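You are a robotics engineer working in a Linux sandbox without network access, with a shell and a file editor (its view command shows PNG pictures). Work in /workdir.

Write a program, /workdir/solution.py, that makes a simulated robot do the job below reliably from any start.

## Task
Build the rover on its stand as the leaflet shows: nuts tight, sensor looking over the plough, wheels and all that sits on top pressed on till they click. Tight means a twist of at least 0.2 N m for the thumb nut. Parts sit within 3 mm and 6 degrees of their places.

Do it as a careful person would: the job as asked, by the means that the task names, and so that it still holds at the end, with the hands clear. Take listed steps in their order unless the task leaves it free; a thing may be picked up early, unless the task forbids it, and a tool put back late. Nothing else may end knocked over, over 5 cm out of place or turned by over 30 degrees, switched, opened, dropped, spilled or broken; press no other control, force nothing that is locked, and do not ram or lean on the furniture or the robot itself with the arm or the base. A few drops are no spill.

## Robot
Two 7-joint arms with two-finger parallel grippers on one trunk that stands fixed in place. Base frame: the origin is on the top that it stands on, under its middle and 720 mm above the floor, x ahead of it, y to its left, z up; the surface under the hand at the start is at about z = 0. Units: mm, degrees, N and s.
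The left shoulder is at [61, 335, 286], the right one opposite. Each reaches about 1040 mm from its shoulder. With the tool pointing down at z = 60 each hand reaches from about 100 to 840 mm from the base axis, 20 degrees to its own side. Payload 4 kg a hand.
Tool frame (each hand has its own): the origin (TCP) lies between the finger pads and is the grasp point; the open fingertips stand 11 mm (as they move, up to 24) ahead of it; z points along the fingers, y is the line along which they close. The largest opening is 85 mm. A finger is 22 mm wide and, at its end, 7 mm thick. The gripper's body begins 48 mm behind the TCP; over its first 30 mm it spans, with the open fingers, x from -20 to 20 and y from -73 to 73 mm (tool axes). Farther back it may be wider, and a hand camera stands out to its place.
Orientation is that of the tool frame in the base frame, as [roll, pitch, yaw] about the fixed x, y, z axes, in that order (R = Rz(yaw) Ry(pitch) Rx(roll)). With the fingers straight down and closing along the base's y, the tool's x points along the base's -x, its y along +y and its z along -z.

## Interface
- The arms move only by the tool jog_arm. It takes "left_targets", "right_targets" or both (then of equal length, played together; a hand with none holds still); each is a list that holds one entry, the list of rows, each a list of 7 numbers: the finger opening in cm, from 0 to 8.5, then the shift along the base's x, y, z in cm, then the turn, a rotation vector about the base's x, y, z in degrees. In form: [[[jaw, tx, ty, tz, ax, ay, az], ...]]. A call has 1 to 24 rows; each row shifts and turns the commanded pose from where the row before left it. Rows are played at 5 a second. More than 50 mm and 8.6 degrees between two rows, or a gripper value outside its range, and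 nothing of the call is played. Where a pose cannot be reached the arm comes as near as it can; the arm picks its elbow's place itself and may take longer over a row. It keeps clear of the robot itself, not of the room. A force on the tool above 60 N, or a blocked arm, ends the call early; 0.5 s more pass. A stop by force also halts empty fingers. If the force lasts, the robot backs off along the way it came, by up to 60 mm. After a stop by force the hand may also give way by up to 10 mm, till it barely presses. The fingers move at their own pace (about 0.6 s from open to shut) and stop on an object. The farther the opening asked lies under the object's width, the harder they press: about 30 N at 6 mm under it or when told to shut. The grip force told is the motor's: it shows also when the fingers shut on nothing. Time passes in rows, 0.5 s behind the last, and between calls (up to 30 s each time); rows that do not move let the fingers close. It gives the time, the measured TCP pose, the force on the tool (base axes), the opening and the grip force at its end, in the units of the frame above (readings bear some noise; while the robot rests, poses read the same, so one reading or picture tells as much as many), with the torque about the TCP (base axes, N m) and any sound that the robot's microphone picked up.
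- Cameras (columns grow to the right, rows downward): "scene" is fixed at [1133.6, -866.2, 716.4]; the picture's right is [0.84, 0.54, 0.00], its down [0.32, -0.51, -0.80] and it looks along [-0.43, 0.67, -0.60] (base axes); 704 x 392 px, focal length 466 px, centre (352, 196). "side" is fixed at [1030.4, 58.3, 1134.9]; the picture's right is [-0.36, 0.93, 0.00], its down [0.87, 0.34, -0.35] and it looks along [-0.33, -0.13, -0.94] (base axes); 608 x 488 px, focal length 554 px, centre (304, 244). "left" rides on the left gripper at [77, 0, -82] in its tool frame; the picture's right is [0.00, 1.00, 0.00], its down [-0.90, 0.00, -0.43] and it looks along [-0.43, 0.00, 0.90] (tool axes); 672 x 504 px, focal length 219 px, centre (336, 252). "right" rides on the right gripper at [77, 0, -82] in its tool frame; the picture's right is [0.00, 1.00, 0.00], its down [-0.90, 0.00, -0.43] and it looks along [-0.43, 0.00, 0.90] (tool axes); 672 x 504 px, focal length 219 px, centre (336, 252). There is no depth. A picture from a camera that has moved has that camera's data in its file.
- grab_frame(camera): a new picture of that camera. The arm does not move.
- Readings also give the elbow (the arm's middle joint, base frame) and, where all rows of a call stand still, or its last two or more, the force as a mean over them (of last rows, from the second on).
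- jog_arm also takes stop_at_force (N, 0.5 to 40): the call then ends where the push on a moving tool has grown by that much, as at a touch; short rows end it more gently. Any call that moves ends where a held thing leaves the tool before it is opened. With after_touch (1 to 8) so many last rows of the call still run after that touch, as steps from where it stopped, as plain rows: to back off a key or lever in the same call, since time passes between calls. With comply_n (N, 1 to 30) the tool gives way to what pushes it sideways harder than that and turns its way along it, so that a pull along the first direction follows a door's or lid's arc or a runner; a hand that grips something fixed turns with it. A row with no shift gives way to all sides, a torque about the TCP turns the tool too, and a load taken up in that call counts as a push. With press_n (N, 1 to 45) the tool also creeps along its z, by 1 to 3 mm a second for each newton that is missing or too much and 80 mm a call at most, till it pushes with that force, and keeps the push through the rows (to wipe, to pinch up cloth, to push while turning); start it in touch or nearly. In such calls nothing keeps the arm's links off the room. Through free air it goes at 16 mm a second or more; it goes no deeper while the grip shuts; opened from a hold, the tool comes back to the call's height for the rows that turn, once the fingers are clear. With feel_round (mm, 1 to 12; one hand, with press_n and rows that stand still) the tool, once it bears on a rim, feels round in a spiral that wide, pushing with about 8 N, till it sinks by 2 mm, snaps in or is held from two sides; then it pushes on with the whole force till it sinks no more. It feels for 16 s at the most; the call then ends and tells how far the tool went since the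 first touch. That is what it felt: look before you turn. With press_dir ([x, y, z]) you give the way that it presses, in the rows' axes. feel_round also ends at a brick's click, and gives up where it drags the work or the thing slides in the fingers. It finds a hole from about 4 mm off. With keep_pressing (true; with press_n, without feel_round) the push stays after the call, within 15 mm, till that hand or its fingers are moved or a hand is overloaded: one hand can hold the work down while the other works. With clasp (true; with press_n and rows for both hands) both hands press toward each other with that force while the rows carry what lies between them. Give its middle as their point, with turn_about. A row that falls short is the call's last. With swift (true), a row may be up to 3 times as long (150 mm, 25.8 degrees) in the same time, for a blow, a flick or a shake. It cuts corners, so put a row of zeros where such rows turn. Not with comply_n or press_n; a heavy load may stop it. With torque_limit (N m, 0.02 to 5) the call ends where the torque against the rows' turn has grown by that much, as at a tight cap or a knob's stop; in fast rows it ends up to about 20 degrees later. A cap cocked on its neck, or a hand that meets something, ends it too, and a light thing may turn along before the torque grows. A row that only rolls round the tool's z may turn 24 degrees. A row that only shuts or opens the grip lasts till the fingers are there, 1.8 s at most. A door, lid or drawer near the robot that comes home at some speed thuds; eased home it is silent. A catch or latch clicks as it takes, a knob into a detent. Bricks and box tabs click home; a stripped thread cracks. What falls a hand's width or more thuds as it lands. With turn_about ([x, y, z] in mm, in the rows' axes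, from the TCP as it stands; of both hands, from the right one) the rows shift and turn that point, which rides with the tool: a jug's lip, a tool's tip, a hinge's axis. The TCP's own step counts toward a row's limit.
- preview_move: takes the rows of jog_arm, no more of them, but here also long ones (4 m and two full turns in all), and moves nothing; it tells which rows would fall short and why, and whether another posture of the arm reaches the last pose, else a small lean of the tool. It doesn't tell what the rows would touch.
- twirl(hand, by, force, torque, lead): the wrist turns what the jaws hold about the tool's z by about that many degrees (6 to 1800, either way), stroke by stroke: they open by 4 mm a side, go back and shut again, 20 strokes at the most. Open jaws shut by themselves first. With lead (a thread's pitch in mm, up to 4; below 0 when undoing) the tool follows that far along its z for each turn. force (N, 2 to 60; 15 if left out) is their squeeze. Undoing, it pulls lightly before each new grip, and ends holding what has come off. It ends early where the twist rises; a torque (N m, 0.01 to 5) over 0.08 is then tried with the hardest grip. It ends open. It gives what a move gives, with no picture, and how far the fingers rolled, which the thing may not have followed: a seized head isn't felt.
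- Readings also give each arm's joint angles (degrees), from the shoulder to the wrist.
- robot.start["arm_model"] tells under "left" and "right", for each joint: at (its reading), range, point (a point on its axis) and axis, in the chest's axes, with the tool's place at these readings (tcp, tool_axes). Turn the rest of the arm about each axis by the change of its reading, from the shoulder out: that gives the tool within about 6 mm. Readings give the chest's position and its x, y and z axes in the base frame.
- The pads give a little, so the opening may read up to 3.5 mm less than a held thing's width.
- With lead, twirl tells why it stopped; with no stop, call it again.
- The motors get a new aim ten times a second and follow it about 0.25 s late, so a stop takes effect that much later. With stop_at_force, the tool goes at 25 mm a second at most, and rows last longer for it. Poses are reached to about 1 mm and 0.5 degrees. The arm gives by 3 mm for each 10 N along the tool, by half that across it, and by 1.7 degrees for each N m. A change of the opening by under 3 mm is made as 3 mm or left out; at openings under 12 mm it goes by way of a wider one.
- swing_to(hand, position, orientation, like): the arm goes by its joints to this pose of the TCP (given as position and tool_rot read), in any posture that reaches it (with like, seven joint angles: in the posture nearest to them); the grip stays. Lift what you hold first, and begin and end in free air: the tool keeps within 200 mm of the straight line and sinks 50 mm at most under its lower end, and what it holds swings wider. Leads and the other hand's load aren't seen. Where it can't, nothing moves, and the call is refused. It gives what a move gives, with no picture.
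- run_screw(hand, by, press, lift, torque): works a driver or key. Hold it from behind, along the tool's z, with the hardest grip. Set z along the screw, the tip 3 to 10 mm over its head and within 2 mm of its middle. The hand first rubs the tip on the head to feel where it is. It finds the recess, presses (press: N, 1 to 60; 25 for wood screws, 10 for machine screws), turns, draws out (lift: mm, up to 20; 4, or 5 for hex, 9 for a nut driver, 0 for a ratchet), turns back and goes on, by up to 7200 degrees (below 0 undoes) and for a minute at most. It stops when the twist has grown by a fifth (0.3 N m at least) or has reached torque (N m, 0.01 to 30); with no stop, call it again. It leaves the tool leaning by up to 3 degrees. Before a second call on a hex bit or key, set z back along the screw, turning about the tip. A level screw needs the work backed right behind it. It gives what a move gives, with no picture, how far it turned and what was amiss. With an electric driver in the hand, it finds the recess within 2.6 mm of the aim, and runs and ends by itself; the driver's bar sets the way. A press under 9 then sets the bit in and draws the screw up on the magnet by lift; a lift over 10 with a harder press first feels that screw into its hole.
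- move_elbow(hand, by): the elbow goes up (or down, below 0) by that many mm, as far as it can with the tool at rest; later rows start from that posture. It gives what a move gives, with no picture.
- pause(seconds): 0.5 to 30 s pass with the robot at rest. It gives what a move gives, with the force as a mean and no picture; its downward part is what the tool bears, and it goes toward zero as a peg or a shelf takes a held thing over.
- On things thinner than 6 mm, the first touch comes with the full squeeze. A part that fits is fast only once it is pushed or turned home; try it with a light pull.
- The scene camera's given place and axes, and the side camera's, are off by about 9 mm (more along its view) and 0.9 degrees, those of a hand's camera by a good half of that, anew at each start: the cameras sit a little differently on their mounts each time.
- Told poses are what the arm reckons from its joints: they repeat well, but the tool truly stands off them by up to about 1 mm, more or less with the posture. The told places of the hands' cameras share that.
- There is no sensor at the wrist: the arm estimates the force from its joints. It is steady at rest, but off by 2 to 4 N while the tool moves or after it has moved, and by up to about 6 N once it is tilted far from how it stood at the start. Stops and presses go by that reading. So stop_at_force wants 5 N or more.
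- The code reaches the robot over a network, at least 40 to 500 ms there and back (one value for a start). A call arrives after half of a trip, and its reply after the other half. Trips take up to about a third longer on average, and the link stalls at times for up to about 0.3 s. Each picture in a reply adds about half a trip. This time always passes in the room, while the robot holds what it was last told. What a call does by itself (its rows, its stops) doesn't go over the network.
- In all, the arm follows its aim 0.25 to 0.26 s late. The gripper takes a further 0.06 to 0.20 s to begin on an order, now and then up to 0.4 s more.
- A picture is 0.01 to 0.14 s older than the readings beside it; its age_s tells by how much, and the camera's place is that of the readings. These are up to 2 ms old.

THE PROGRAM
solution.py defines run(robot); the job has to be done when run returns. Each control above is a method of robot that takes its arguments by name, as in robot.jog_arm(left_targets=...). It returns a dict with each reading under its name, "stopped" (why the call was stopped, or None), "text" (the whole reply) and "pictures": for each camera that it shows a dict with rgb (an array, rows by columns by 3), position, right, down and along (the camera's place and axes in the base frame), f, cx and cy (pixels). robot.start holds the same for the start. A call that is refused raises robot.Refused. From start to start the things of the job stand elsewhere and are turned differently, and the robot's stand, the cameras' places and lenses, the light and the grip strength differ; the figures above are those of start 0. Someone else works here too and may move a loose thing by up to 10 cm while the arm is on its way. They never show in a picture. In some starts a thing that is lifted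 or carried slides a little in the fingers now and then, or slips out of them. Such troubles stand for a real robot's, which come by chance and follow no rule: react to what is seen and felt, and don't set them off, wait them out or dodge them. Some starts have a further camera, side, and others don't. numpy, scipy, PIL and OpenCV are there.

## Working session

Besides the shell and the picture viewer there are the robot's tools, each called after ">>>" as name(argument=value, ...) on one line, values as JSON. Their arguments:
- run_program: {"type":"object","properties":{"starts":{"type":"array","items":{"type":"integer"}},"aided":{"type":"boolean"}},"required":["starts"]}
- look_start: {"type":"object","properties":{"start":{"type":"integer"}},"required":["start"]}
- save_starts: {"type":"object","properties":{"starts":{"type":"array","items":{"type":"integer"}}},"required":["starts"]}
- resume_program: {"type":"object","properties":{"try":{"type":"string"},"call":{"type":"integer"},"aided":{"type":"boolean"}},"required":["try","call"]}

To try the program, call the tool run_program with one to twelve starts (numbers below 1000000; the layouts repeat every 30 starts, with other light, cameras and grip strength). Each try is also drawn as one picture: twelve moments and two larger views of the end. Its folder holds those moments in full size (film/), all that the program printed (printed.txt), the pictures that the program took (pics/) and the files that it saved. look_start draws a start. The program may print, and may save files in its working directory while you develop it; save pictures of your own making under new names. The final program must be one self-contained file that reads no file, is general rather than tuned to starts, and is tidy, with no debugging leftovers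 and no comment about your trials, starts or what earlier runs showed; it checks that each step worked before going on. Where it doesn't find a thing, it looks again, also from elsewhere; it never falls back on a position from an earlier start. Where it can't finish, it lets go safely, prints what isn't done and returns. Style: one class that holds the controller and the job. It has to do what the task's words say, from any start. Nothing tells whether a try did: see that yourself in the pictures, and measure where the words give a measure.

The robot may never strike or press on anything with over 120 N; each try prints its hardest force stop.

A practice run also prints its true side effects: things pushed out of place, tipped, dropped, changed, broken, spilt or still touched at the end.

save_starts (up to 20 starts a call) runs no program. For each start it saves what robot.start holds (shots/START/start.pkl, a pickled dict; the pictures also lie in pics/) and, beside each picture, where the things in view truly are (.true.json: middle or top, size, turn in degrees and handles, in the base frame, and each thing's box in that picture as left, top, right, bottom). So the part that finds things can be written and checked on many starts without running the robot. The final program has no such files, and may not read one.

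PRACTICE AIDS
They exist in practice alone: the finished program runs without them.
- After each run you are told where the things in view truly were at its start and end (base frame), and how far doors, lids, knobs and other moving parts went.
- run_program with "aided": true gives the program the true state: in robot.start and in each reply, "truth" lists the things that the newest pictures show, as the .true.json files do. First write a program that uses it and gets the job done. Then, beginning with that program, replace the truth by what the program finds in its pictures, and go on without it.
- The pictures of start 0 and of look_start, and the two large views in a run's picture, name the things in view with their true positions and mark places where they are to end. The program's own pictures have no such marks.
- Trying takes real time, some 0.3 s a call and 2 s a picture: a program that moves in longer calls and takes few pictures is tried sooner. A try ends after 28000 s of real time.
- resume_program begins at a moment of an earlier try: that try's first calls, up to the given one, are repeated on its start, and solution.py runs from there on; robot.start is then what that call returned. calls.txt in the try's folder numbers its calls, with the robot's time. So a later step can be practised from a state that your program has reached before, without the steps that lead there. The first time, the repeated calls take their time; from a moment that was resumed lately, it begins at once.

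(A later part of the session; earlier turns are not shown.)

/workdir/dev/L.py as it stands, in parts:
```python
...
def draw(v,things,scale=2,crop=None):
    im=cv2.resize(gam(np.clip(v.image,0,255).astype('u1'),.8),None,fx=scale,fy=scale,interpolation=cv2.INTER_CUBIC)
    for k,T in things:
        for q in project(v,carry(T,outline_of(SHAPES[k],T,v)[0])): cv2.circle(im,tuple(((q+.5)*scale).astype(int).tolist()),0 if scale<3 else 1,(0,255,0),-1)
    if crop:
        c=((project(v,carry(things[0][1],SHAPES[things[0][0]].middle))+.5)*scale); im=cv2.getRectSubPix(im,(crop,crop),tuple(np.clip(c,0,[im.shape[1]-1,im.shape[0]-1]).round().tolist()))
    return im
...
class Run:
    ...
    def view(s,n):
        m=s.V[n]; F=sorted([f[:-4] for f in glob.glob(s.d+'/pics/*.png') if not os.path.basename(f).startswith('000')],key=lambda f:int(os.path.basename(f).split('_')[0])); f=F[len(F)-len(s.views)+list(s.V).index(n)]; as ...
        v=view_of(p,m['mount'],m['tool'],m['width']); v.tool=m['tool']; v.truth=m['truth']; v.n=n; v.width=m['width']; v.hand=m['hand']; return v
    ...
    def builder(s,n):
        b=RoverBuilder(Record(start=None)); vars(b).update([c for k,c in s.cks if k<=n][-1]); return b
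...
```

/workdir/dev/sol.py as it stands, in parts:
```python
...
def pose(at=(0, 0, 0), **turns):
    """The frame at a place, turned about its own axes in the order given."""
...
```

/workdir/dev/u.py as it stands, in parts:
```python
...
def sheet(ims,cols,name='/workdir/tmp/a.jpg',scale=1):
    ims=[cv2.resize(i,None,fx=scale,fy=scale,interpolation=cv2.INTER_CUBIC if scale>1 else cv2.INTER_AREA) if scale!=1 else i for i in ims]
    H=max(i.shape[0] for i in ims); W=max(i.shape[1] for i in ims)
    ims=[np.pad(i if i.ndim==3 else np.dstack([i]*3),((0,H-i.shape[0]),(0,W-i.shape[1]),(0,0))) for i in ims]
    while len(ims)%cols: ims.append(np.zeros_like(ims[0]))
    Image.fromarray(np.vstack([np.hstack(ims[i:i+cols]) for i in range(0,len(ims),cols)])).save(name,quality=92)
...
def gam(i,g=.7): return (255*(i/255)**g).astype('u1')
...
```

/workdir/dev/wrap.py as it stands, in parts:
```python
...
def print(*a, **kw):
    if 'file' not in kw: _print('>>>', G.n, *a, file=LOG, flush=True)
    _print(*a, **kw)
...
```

View /workdir/tmp/a.jpg

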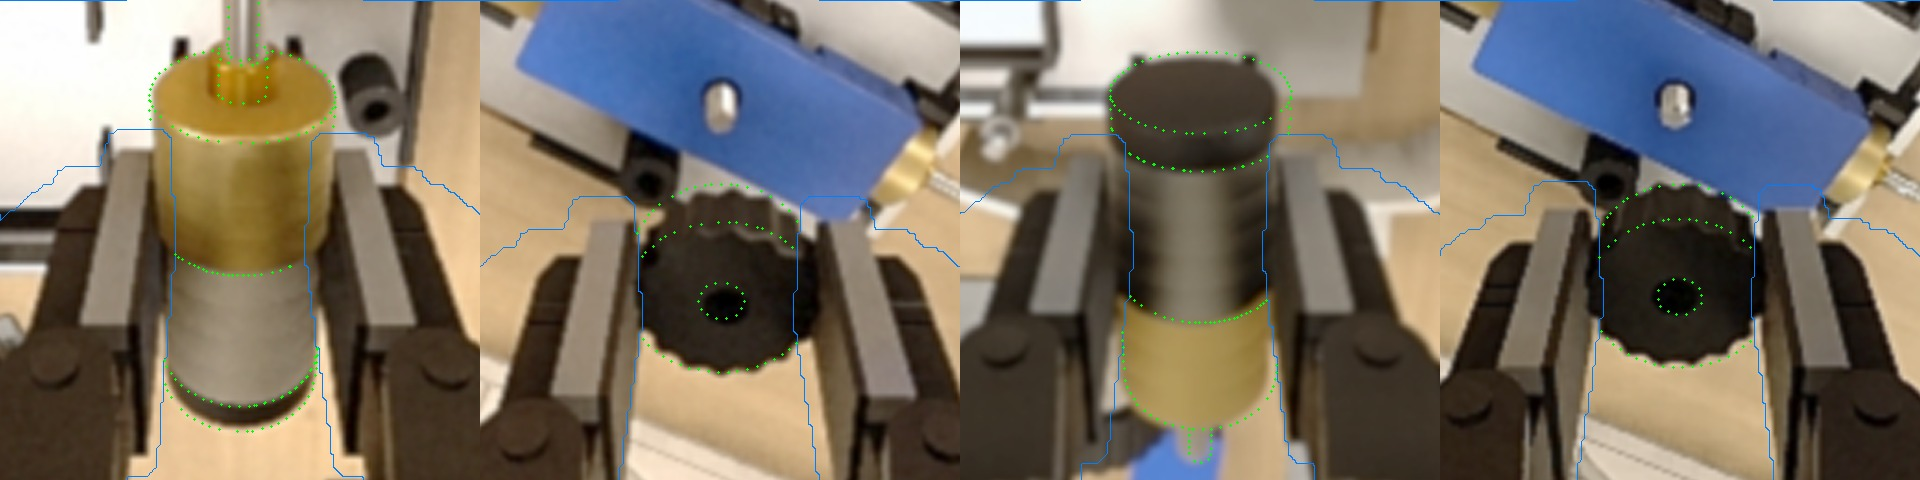

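```bash
cd /workdir; grep -v "measure_load\|rover #" runs/014_start8/log.txt | cut -c1-200 | sed -n '/nut:/,$p' | sed 's/stopped in row//; s/jog_arm//' | head -64; grep -n ">>>" runs/014_start7/log.txt
```

```text
@188 t343.2 nut: nut from [ 438.3 -251.7   -0.1] to [ 529.6 -150.8   63. ] right cost 0 lean 0/0 w28 open 44/44 SEAT
     pick #192 nut 0.61 [-0.4 -0.0 -0.0|-0.0 -0.0 -0.0] truth[0.2 1.7 0.7]
   #211 t377.4  {'stop_at_force': 6} off [-0.2 -1.1 9.5|0.2 0.2 0.1] F [-1.6, 0.9, 0.9] w 28.1  7 (right hand): the force on the   
   #212 t384.8  {'press_n': 10, 'feel_round': 3} off [-2.3 -1.5 4.1|0.7 -1.3 0.8] F [-1.1, 0.9, 1.2] w 27.7  6 (right hand): it sank and bears  
   #218 t438.1 twirl {'by': 720} off [528.3, -150.5, 93.6] F [-1.3, 0.6, -1.1] w 41.8 None  720.0
   #219 t496.1 twirl {'by': 720} off [528.2, -149.5, 92.6] F [-1.8, 1.1, -1.7] w 41.8 None  720.0
   #220 t554.3 twirl {'by': 720} off [528.3, -149.8, 91.3] F [-1.9, 1.2, -2.2] w 41.8 None  720.0
   #221 t575.4 twirl {'by': 720} off [528.6, -149.3, 91.7] F [-1.9, 1.7, -0.8] w 41.8 the twist at the wrist rose to the torque asked   11.0
     mount #225 nut 0.60 [-0.4 1.0 -0.2|-0.1 0.0 0.0] truth[ 0.7  0.7 -0.2]
@225 t579.8 nut: nut from [ 764.7 -553.8    0.3] to [500.    9.3   0. ] right cost 4 lean 12/12 w28 open 44/44 TABLE
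     pick #228 nut 0.63 [-0.3 -0.2 -0.0|-0.0 0.0 -0.1] truth[-0.4  1.   0.3]
   #243 t612.5  {'stop_at_force': 5} off [0.2 0.3 1.1|-0.3 0.0 0.3] F [-0.3, 0.1, 0.4] w 28.1  6 (right hand): the force on the   
@245 t615.4 nut: nut from [500.    9.3   0. ] to [ 653.6 -150.6   63. ] right cost 0 lean 0/0 w28 open 44/44 SEAT
     pick #248 nut 0.63 [-0.8 -0.5 -0.0|0.0 -0.0 0.2] truth[-0.2  1.2  0.6]
   #267 t647.4  {'stop_at_force': 6} off [-1.0 -0.2 5.0|0.0 -0.2 -0.4] F [-1.3, 1.0, 0.7] w 28.1  9 (right hand): the force on the   
   #273 t711.2 twirl {'by': 720} off [652.3, -149.9, 94.9] F [-2.7, -0.2, -0.3] w 41.8 None  720.0
   #274 t770.1 twirl {'by': 720} off [652.0, -149.2, 93.4] F [-1.6, 1.0, -0.4] w 41.8 None  720.0
   #275 t830.1 twirl {'by': 720} off [653.4, -150.6, 90.7] F [-1.1, 1.4, 0.3] w 41.8 None  720.0
   #276 t842.7 twirl {'by': 720} off [653.0, -150.5, 90.6] F [-1.3, 1.0, -2.5] w 41.8 the twist at the wrist rose to the torque asked   21.0
     mount #280 nut 0.59 [0.2 0.0 -0.3|0.1 0.1 0.0] truth[0.2 0.6 0.3]
@280 t847.1 wheel: wheel from [638.4  -5.   32.7] to [529.5 -76.9  42.7] left cost 6 lean 0/0 w57.6 open 73.6/73.6 SEAT
     pick #284 wheel 0.59 [0.3 0.6 -0.0|-0.1 -0.0 0.1] truth[-0.5  0.   0.3]
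   #301 t889.8  {'stop_at_force': 6} off [2.0 4.0 -0.3|-0.1 -0.1 -1.3] F [2.0, 0.7, 0.0] w 57.6  11 (left hand): the force on the   
   #302 t896.1  {'press_n': 25, 'feel_round': 3} off [-0.3 1.3 0.0|0.3 1.5 -0.1] F [0.7, 1.9, -1.3] w 57.6  6 (left hand): it sank and bears  HEARD snap 
     mount #307 wheel 0.56 [-0.4 0.6 -1.2|-1.4 -0.4 -1.1] truth[-0.9 -0.5  0.7]
@307 t900.3 wheel: wheel from [ 573.3 -317.4   33. ] to [ 529.7 -224.7   42.7] right cost 6 lean 0/0 w57.6 open 73.6/73.6 SEAT
     pick #311 wheel 0.69 [-0.1 0.1 -0.0|-0.1 -0.0 0.3] truth[-0.2  1.8  0.1]
   #330 t935.4  {'stop_at_force': 6} off [-1.2 -2.0 -0.4|-0.0 -0.0 0.1] F [-1.4, -1.2, 0.1] w 57.6  12 (right hand): the force on the  
   #331 t942.9  {'press_n': 25, 'feel_round': 3} off [-1.5 -0.2 0.1|-0.6 0.9 -0.7] F [0.4, 0.5, -0.3] w 57.6  6 (right hand): it sank and bears HEARD snap 
     mount #336 wheel 0.60 [-0.6 -0.5 -0.3|0.4 0.4 0.3] truth[-0.1  1.7 -0.2]
@336 t947.1 wheel: wheel from [ 479.7 -328.    32.4] to [ 653.7 -224.5   42.7] right cost 6 lean 0/0 w57.6 open 73.6/73.6 SEAT
     pick #339 wheel 0.70 [0.0 -0.1 0.0|0.1 0.0 -0.2] truth[-0.7  1.6  0.5]
   #357 t976.9  {'stop_at_force': 6} off [-0.8 -2.0 -0.3|0.2 0.2 -0.9] F [-2.5, -1.9, -1.0] w 57.6  11 (right hand): the force on the  
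   #358 t989.7  {'press_n': 25, 'feel_round': 3} off [1.0 0.9 -0.0|-0.7 1.2 0.2] F [-2.3, -1.3, -0.5] w 57.6  6 (right hand): it sank and bears HEARD snap 
     mount #363 wheel 0.60 [0.2 -0.3 -0.5|0.1 0.2 -0.3] truth[ 0.1  2.1 -0.3]
@363 t994.0 wheel: wheel from [726.9  28.7  32.6] to [653.5 -76.7  42.7] right cost 9 lean 15/0 w57.6 open 73.6/73.6 SEAT
     pick #366 wheel 0.69 [-1.3 0.0 -0.0|0.0 0.0 0.3] truth[ 0.6 -0.2  0.4]
   #385 t1030.8  {'stop_at_force': 6} off [-1.8 2.6 -0.2|-0.0 0.4 0.6] F [-0.1, 3.6, -0.1] w 57.6  12 (right hand): the force on the  
   #386 t1038.2  {'press_n': 25, 'feel_round': 3} off [-0.2 0.4 -0.2|0.1 -1.0 0.4] F [-0.7, 2.4, -1.1] w 57.6  6 (right hand): it sank and bears HEARD snap 
     mount #391 wheel 0.61 [0.0 0.5 -0.3|0.2 -0.2 -0.2] truth[ 0.4  0.1 -0.3]
@391 t1042.8 battery: battery from [ 325.2 -481.8   -0.6] to [ 591.6 -150.7   30.6] right cost 8 lean 12/12 w44 open 60/50 SEAT
     pick #394 battery 0.69 [0.9 2.4 -0.0|-0.0 -0.0 -0.1] truth[-0.1  0.3  0.2]
   #413 t1076.9  {'stop_at_force': 6} off [0.4 0.2 10.2|0.0 -0.6 -0.3] F [0.3, 0.2, -2.5] w 43.9  6 (right hand): the force on the   
   #414 t1084.4  {'press_n': 10, 'feel_round': 3} off [-0.3 2.5 -1.7|2.2 -0.4 -0.1] F [-1.7, -0.3, -0.6] w 43.9  6 (right hand): it sank and bears  
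     mount #419 battery 0.78 [0.7 0.1 -1.0|-0.5 -0.0 0.2] truth[ 0.   0.7 -0.2]
>>> 419 deck: no way was found to bring a deck to its seat
>>> 420 deck: no way was found to bring a deck to its seat
>>> 421 deck: no way was found to bring a deck to its seat
>>> 422 deck: no way was found to bring a deck to its seat
>>> 423 deck: no way was found to bring a deck to its seat
>>> 424 deck: no way was found to bring a deck to its seat
>>> 425 deck: no way was found to bring a deck to its seat
@426 t1122.2 controller: controller from [709.9 211.5  -0.6] to [ 591.6 -150.7   72.6] left cost 4 lean 12/12 w46 open 62/62 SEAT
     pick #430 controller 0.56 [-0.8 0.2 -0.0|0.0 -0.0 -0.2] truth[-0.1  0.4  0.3]
   #449 t1190.8  {'press_n': 25, 'feel_round': 3} off [0.0 -5.0 -18.4|-1.3 -0.2 -1.4] F [3.1, 0.6, 6.7] w 46.1 None  
   #458 t1216.2  {'press_n': 25, 'feel_round': 3} off [1.7 -5.1 -17.7|-0.8 -0.1 -0.7] F [4.2, 0.6, 4.5] w 46.1 None  
   #469 t1243.5  {'press_n': 25, 'feel_round': 3} off [0.4 -5.0 -17.5|-0.8 -0.2 -1.1] F [2.8, 0.4, 5.7] w 46.1 None  
   #480 t1270.1  {'press_n': 25, 'feel_round': 3} off [2.3 -3.8 -17.3|-0.3 -0.2 -0.0] F [4.3, 1.7, 6.2] w 46.1 None  
>>> 482 controller: the controller doesn't go into its seat
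>>> 482 built 13 t 1271.5 real 1429 cpu 89 MB 387
154:>>> 334 wheel: the wheel isn't where it was
293:>>> 661 plough: the plough doesn't go into its seat
294:>>> 661 built 15 t 1670.4 real 1719 cpu 90 MB 358
```

```bash
cd /workdir; sed -n 151,157p runs/014_start7/log.txt | cut -c1-200; cd dev; cat > v1.py <<'E'
from L import *
R=Run('014_start7')
N=[n for n in R.V if 334<=n<400]; print(N)
b=R.builder(334); b2=R.builder(420)
print([(t.kind,t.pose[:3,3].round(),round(t.match,2)) for t in b.loose if t.kind=='wheel'],[(t.kind,t.pose[:3,3].round(),round(t.match,2),t.lost) for t in b2.loose if t.kind=='wheel'])
print([(t['centre'],t['tilt'],t['yaw']) for t in R.V[334]['truth'] if 'wheel' in t['name']])
sheet([draw(R.view(n),[(t.kind,t.pose) for t in b.loose if t.kind=='wheel'],1) for n in N[:4]],2)
E
python v1.py
```

```text
     mount #331 wheel 0.66 [-0.7 -0.7 -0.0|0.5 0.3 -0.8] truth[ 0.7  0.7 -0.5]
@331 t1007.7 wheel: wheel from [ 561.5 -272.7   32.8] to [ 528.8 -224.    42.7] right cost 5 lean 0/0 w57.6 open 73.6/73.6 SEAT
     pick #334 wheel 0.12 [-1.4 -2.1 0.0|-0.1 -0.0 -0.5] truth[ 0.8 33.3  1.2]
>>> 334 wheel: the wheel isn't where it was
@388 t1122.9 wheel: wheel from [562.3  19.5  33.5] to [652.5 -76.   42.7] right cost 6 lean 0/1 w57.6 open 73.6/73.6 SEAT
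     pick #391 wheel 0.72 [0.0 0.0 -0.0|-0.2 -0.0 -0.3] truth[ 0.6 -1.  -0.5]
     measure_load #403 wheel 0.69 [-0.5 0.4 0.0|0.0 -0.4 -0.0] truth[ 0.1 -0.3 -0.7]
[334, 338, 340, 342, 344, 346, 348, 350, 352, 355, 357, 359, 361, 363, 365, 367, 369, 371, 373, 375, 377, 380, 382, 384, 386, 388, 391]
[('wheel', array([ 562., -273.,   33.]), np.float64(0.68)), ('wheel', array([656.,  17.,  33.]), np.float64(0.59)), ('wheel', array([563.,  19.,  33.]), np.float64(0.57))] [('wheel', array([ 562., -273.,   33.]), np.float64(0.68), True), ('wheel', array([656.,  17.,  32.]), np.float64(0.59), np.False_), ('wheel', array([562.,  19.,  33.]), np.float64(0.57), np.False_)]
[([654.0, -223.0, 42.0], 90, -180.0), ([657.0, 16.0, 33.0], 90, 88.0), ([561.0, -242.0, 34.0], 34, 90.0), ([563.0, 19.0, 33.0], 90, 88.0)]
```

View /workdir/tmp/a.jpg

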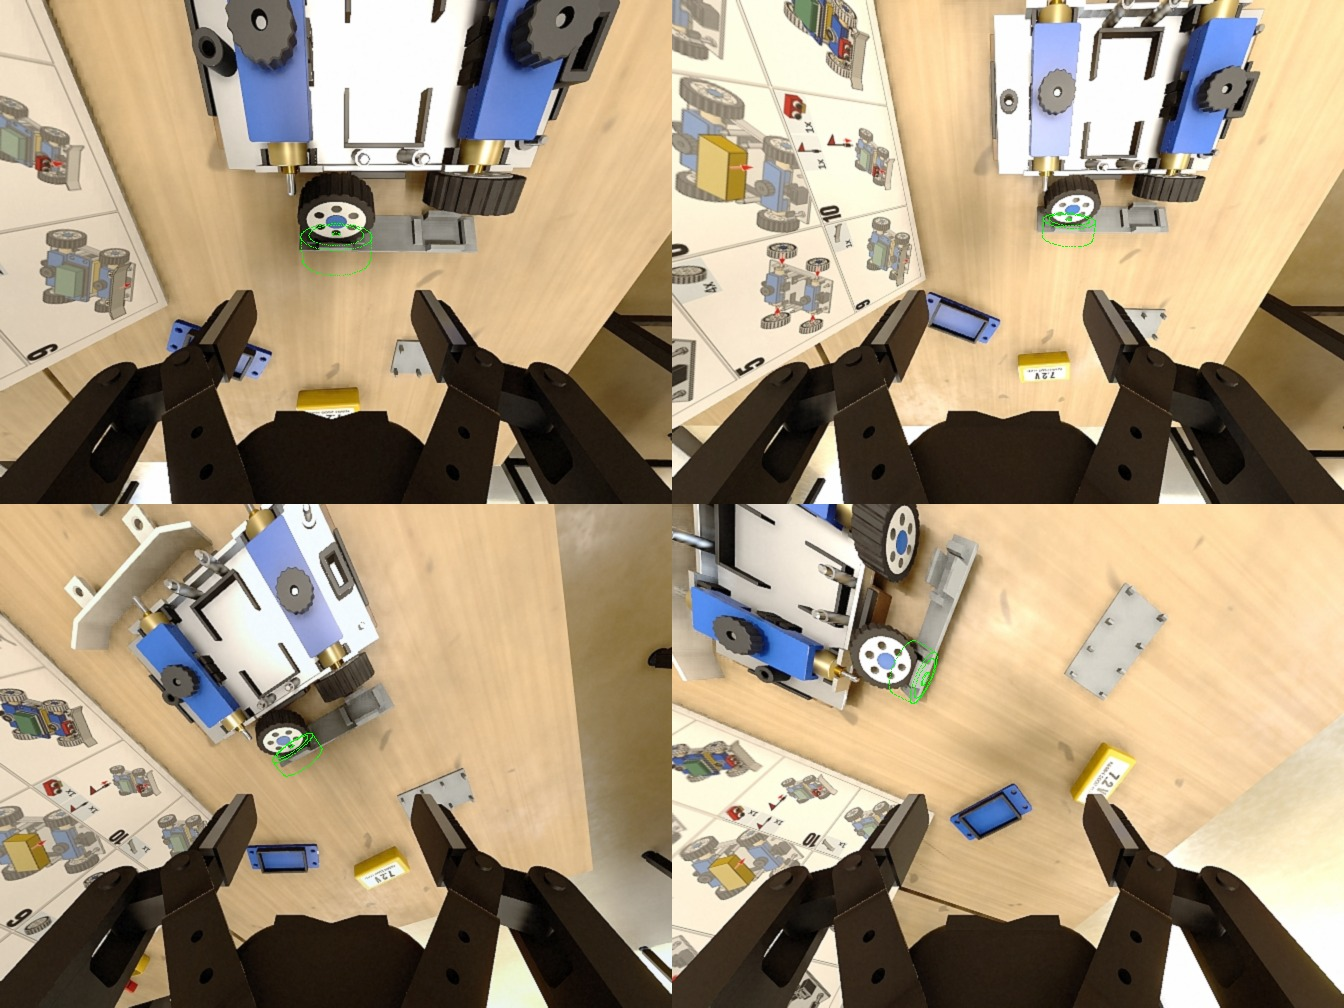

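```bash
cd /workdir; grep "^@" runs/014_start7/log.txt | cut -c1-150 | sed -n '9,17p'; cd dev; cat > v1.py <<'E'
from L import *
for name in ('014_start7','014_start8'):
  R=Run(name); last={}
  for n,m in R.V.items():
    for t in m['truth'] or []:
        c=np.array(t['centre']); k=t['name']
        if norm(c-m['tool'][:3,3])>50 and n>35 and all(norm(c-o)>4 for o in last.get(k,[])) and norm(c[:2]-[591,-150])>0 and c[2]<40: print(name,n,k,c,t['tilt'],t['yaw'])
        last.setdefault(k,[]).append(c)
R=Run('014_start7')
print([(n,[t['centre'] for t in m['truth'] if 'wheel' in t['name'] and abs(t['centre'][0]-561)<9 and t['centre'][1]<-100]) for n,m in R.V.items() if 295<n<336])
E
python v1.py; sed -n '306,332p' ../runs/014_start7/calls.txt | cut -c1-110
```

```text
@267 t708.2 nut: nut from [420.  10.   0.] to [ 652.7 -149.9   63. ] right cost 1 lean 0/0 w28 open 44/44 SEAT
@303 t950.2 wheel: wheel from [ 655.4 -271.6   32.8] to [ 652.8 -223.8   42.7] right cost 5 lean 0/0 w57.6 open 73.6/73.6 SEAT
@331 t1007.7 wheel: wheel from [ 561.5 -272.7   32.8] to [ 528.8 -224.    42.7] right cost 5 lean 0/0 w57.6 open 73.6/73.6 SEAT
@388 t1122.9 wheel: wheel from [562.3  19.5  33.5] to [652.5 -76.   42.7] right cost 6 lean 0/1 w57.6 open 73.6/73.6 SEAT
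@423 t1199.7 wheel: wheel from [ 560.9 -273.5   33.2] to [ 528.8 -224.    42.7] right cost 5 lean 0/0 w57.6 open 73.6/73.6 SEAT
@451 t1247.0 wheel: plough from [518.7 -51.8   0.6] to [765.3 304.7   0. ] left cost 7 lean 12/13 w4 open 20/20 TABLE
@471 t1284.4 wheel: wheel from [656.3  16.9  32.4] to [528.5 -76.2  42.7] left cost 6 lean 1/1 w57.6 open 73.6/73.6 SEAT
@499 t1329.1 battery: battery from [ 555.  -536.2    0.4] to [ 590.7 -150.    30.6] right cost 8 lean 1/0 w44 open 60/50 SEAT
@528 t1379.6 deck: deck from [ 414.4 -436.6    0.5] to [ 590.7 -150.    66.4] right cost 1 lean 0/0 w55 open 71/71 SEAT
014_start7 271 thumb nut [421.  10.   8.] 0 175.0
014_start7 327 rover wheel [ 561. -242.   34.] 34 90.0
014_start7 474 plough [761. 310.  18.] 0 45.0
014_start7 606 plough [419.  10.  18.] 0 -91.0
014_start8 248 thumb nut [499.  10.   8.] 0 144.0
[(303, [[562.0, -272.0, 33.0]]), (306, [[562.0, -272.0, 33.0]]), (318, [[562.0, -272.0, 33.0]]), (321, [[562.0, -272.0, 33.0]]), (327, [[561.0, -242.0, 34.0]]), (331, [[561.0, -242.0, 34.0]]), (334, [[561.0, -242.0, 34.0]])]
306 963.6 s grab_frame
307 965.3 s jog_arm
308 969.3 s jog_arm
309 970.3 s jog_arm
310 971.3 s jog_arm
311 972.3 s jog_arm
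312 974.2 s jog_arm
313 975.3 s jog_arm
314 976.9 s jog_arm
315 978.1 s jog_arm
316 979.1 s jog_arm
317 980.3 s swing_to
318 980.6 s grab_frame
319 982.0 s jog_arm
320 984.7 s jog_arm
321 985.0 s grab_frame
322 986.3 s jog_arm
323 987.4 s jog_arm
324 988.5 s jog_arm
325 990.3 s jog_arm
326 1002.5 s jog_arm
327 1002.8 s grab_frame
328 1004.5 s jog_arm
329 1006.5 s jog_arm
330 1007.7 s jog_arm
331 1008.0 s grab_frame
332 1012.6 s swing_to
```

```bash
cd /workdir; sed -n '/^@303/,/^@331/p;/^@388/,/^@451/p' runs/014_start7/log.txt | grep -v measure_load | cut -c1-170; cd dev; cat > v1.py <<'E'
from L import *
R=Run('014_start7')
print([(n,[(t['centre'],t['tilt']) for t in m['truth'] if 'wheel' in t['name'] and abs(t['centre'][0]-561)<19 and t['centre'][1]<-100]) for n,m in R.V.items() if 385<n<430])
sheet([gam(R.view(n).image.astype('u1')) for n in (318,321,327)]+[gam(R.view(n).image.astype('u1')) for n in R.V if 412<n<424][:3],3,scale=.75)
E
python v1.py
```

```text
@303 t950.2 wheel: wheel from [ 655.4 -271.6   32.8] to [ 652.8 -223.8   42.7] right cost 5 lean 0/0 w57.6 open 73.6/73.6 SEAT
     pick #306 wheel 0.72 [-0.1 -0.1 -0.0|-0.1 0.0 0.2] truth[-0.3  1.2  0.2]
     rover #318 0.63 [-0.2 -0.1 0.2|-0.1 0.2 -1.1]
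     rover #321 0.57 [-0.3 -0.1 0.2|-0.0 0.1 -1.1]
   #325 t990.3 jog_arm {'stop_at_force': 6} off [-1.4 -12.3 -0.8|0.3 -0.0 -1.0] F [0.4, -0.5, 0.6] w 57.6 stopped in row 5 (right hand): the force on the   
   #326 t1002.5 jog_arm {'press_n': 25, 'feel_round': 3} off [0.9 0.2 0.1|-1.5 0.3 0.2] F [1.3, -1.5, -2.0] w 57.6 stopped in row 6 (right hand): it sank and bears HEARD 
     rover #327 0.55 [-0.1 0.2 -0.1|-0.0 0.1 0.9]
     mount #331 wheel 0.66 [-0.7 -0.7 -0.0|0.5 0.3 -0.8] truth[ 0.7  0.7 -0.5]
@331 t1007.7 wheel: wheel from [ 561.5 -272.7   32.8] to [ 528.8 -224.    42.7] right cost 5 lean 0/0 w57.6 open 73.6/73.6 SEAT
@388 t1122.9 wheel: wheel from [562.3  19.5  33.5] to [652.5 -76.   42.7] right cost 6 lean 0/1 w57.6 open 73.6/73.6 SEAT
     pick #391 wheel 0.72 [0.0 0.0 -0.0|-0.2 -0.0 -0.3] truth[ 0.6 -1.  -0.5]
     rover #403 0.64 [0.1 0.1 0.0|0.1 0.1 0.9]
     rover #406 0.54 [0.0 -0.1 0.1|0.0 0.1 1.0]
   #410 t1171.4 jog_arm {'stop_at_force': 6} off [-1.6 2.1 0.3|0.2 -0.3 0.9] F [-0.3, 0.2, 1.3] w 57.6 stopped in row 12 (right hand): the force on the  
   #411 t1176.9 jog_arm {'press_n': 25, 'feel_round': 3} off [0.5 -0.3 0.7|1.4 -0.6 0.4] F [1.0, 1.1, 0.7] w 57.6 stopped in row 6 (right hand): it sank and bears HEARD s
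     rover #412 0.50 [0.5 -0.8 -0.2|-0.0 0.1 -0.1]
     mount #416 wheel 0.65 [-0.6 0.6 0.1|0.7 -0.3 -0.0] truth[ 0.2 -0.3 -0.4]
@423 t1199.7 wheel: wheel from [ 560.9 -273.5   33.2] to [ 528.8 -224.    42.7] right cost 5 lean 0/0 w57.6 open 73.6/73.6 SEAT
     pick #426 wheel 0.68 [0.0 -0.1 -0.0|-0.1 0.0 -0.1] truth[ 0.   0.1 -0.2]
     rover #438 0.59 [0.5 -0.4 0.2|0.1 -0.2 0.0]
     rover #441 0.55 [0.4 -0.4 0.0|-0.0 -0.1 0.1]
   #446 t1241.6 jog_arm {'press_n': 25, 'feel_round': 3} off [-1.7 1.0 0.3|-1.1 0.6 -1.3] F [-0.4, -0.4, -0.3] w 57.6 stopped in row 6 (right hand): it sank and bears HEA
     rover #447 0.56 [-0.1 0.6 0.0|-0.0 -0.1 -1.1]
     mount #451 wheel 0.65 [-0.3 -0.8 -0.1|0.3 0.3 0.3] truth[ 0.   0.6 -0.5]
@451 t1247.0 wheel: plough from [518.7 -51.8   0.6] to [765.3 304.7   0. ] left cost 7 lean 12/13 w4 open 20/20 TABLE
[(386, [([561.0, -242.0, 34.0], 34)]), (388, [([561.0, -242.0, 34.0], 34)]), (391, [([561.0, -242.0, 34.0], 34)]), (403, [([561.0, -242.0, 34.0], 34)]), (406, [([561.0, -242.0, 34.0], 34)]), (412, [([561.0, -274.0, 33.0], 90)]), (416, [([561.0, -274.0, 33.0], 90)]), (419, [([561.0, -274.0, 33.0], 90)]), (421, [([561.0, -274.0, 33.0], 90)]), (423, [([561.0, -274.0, 33.0], 90)]), (426, [([561.0, -274.0, 33.0], 90)])]
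```

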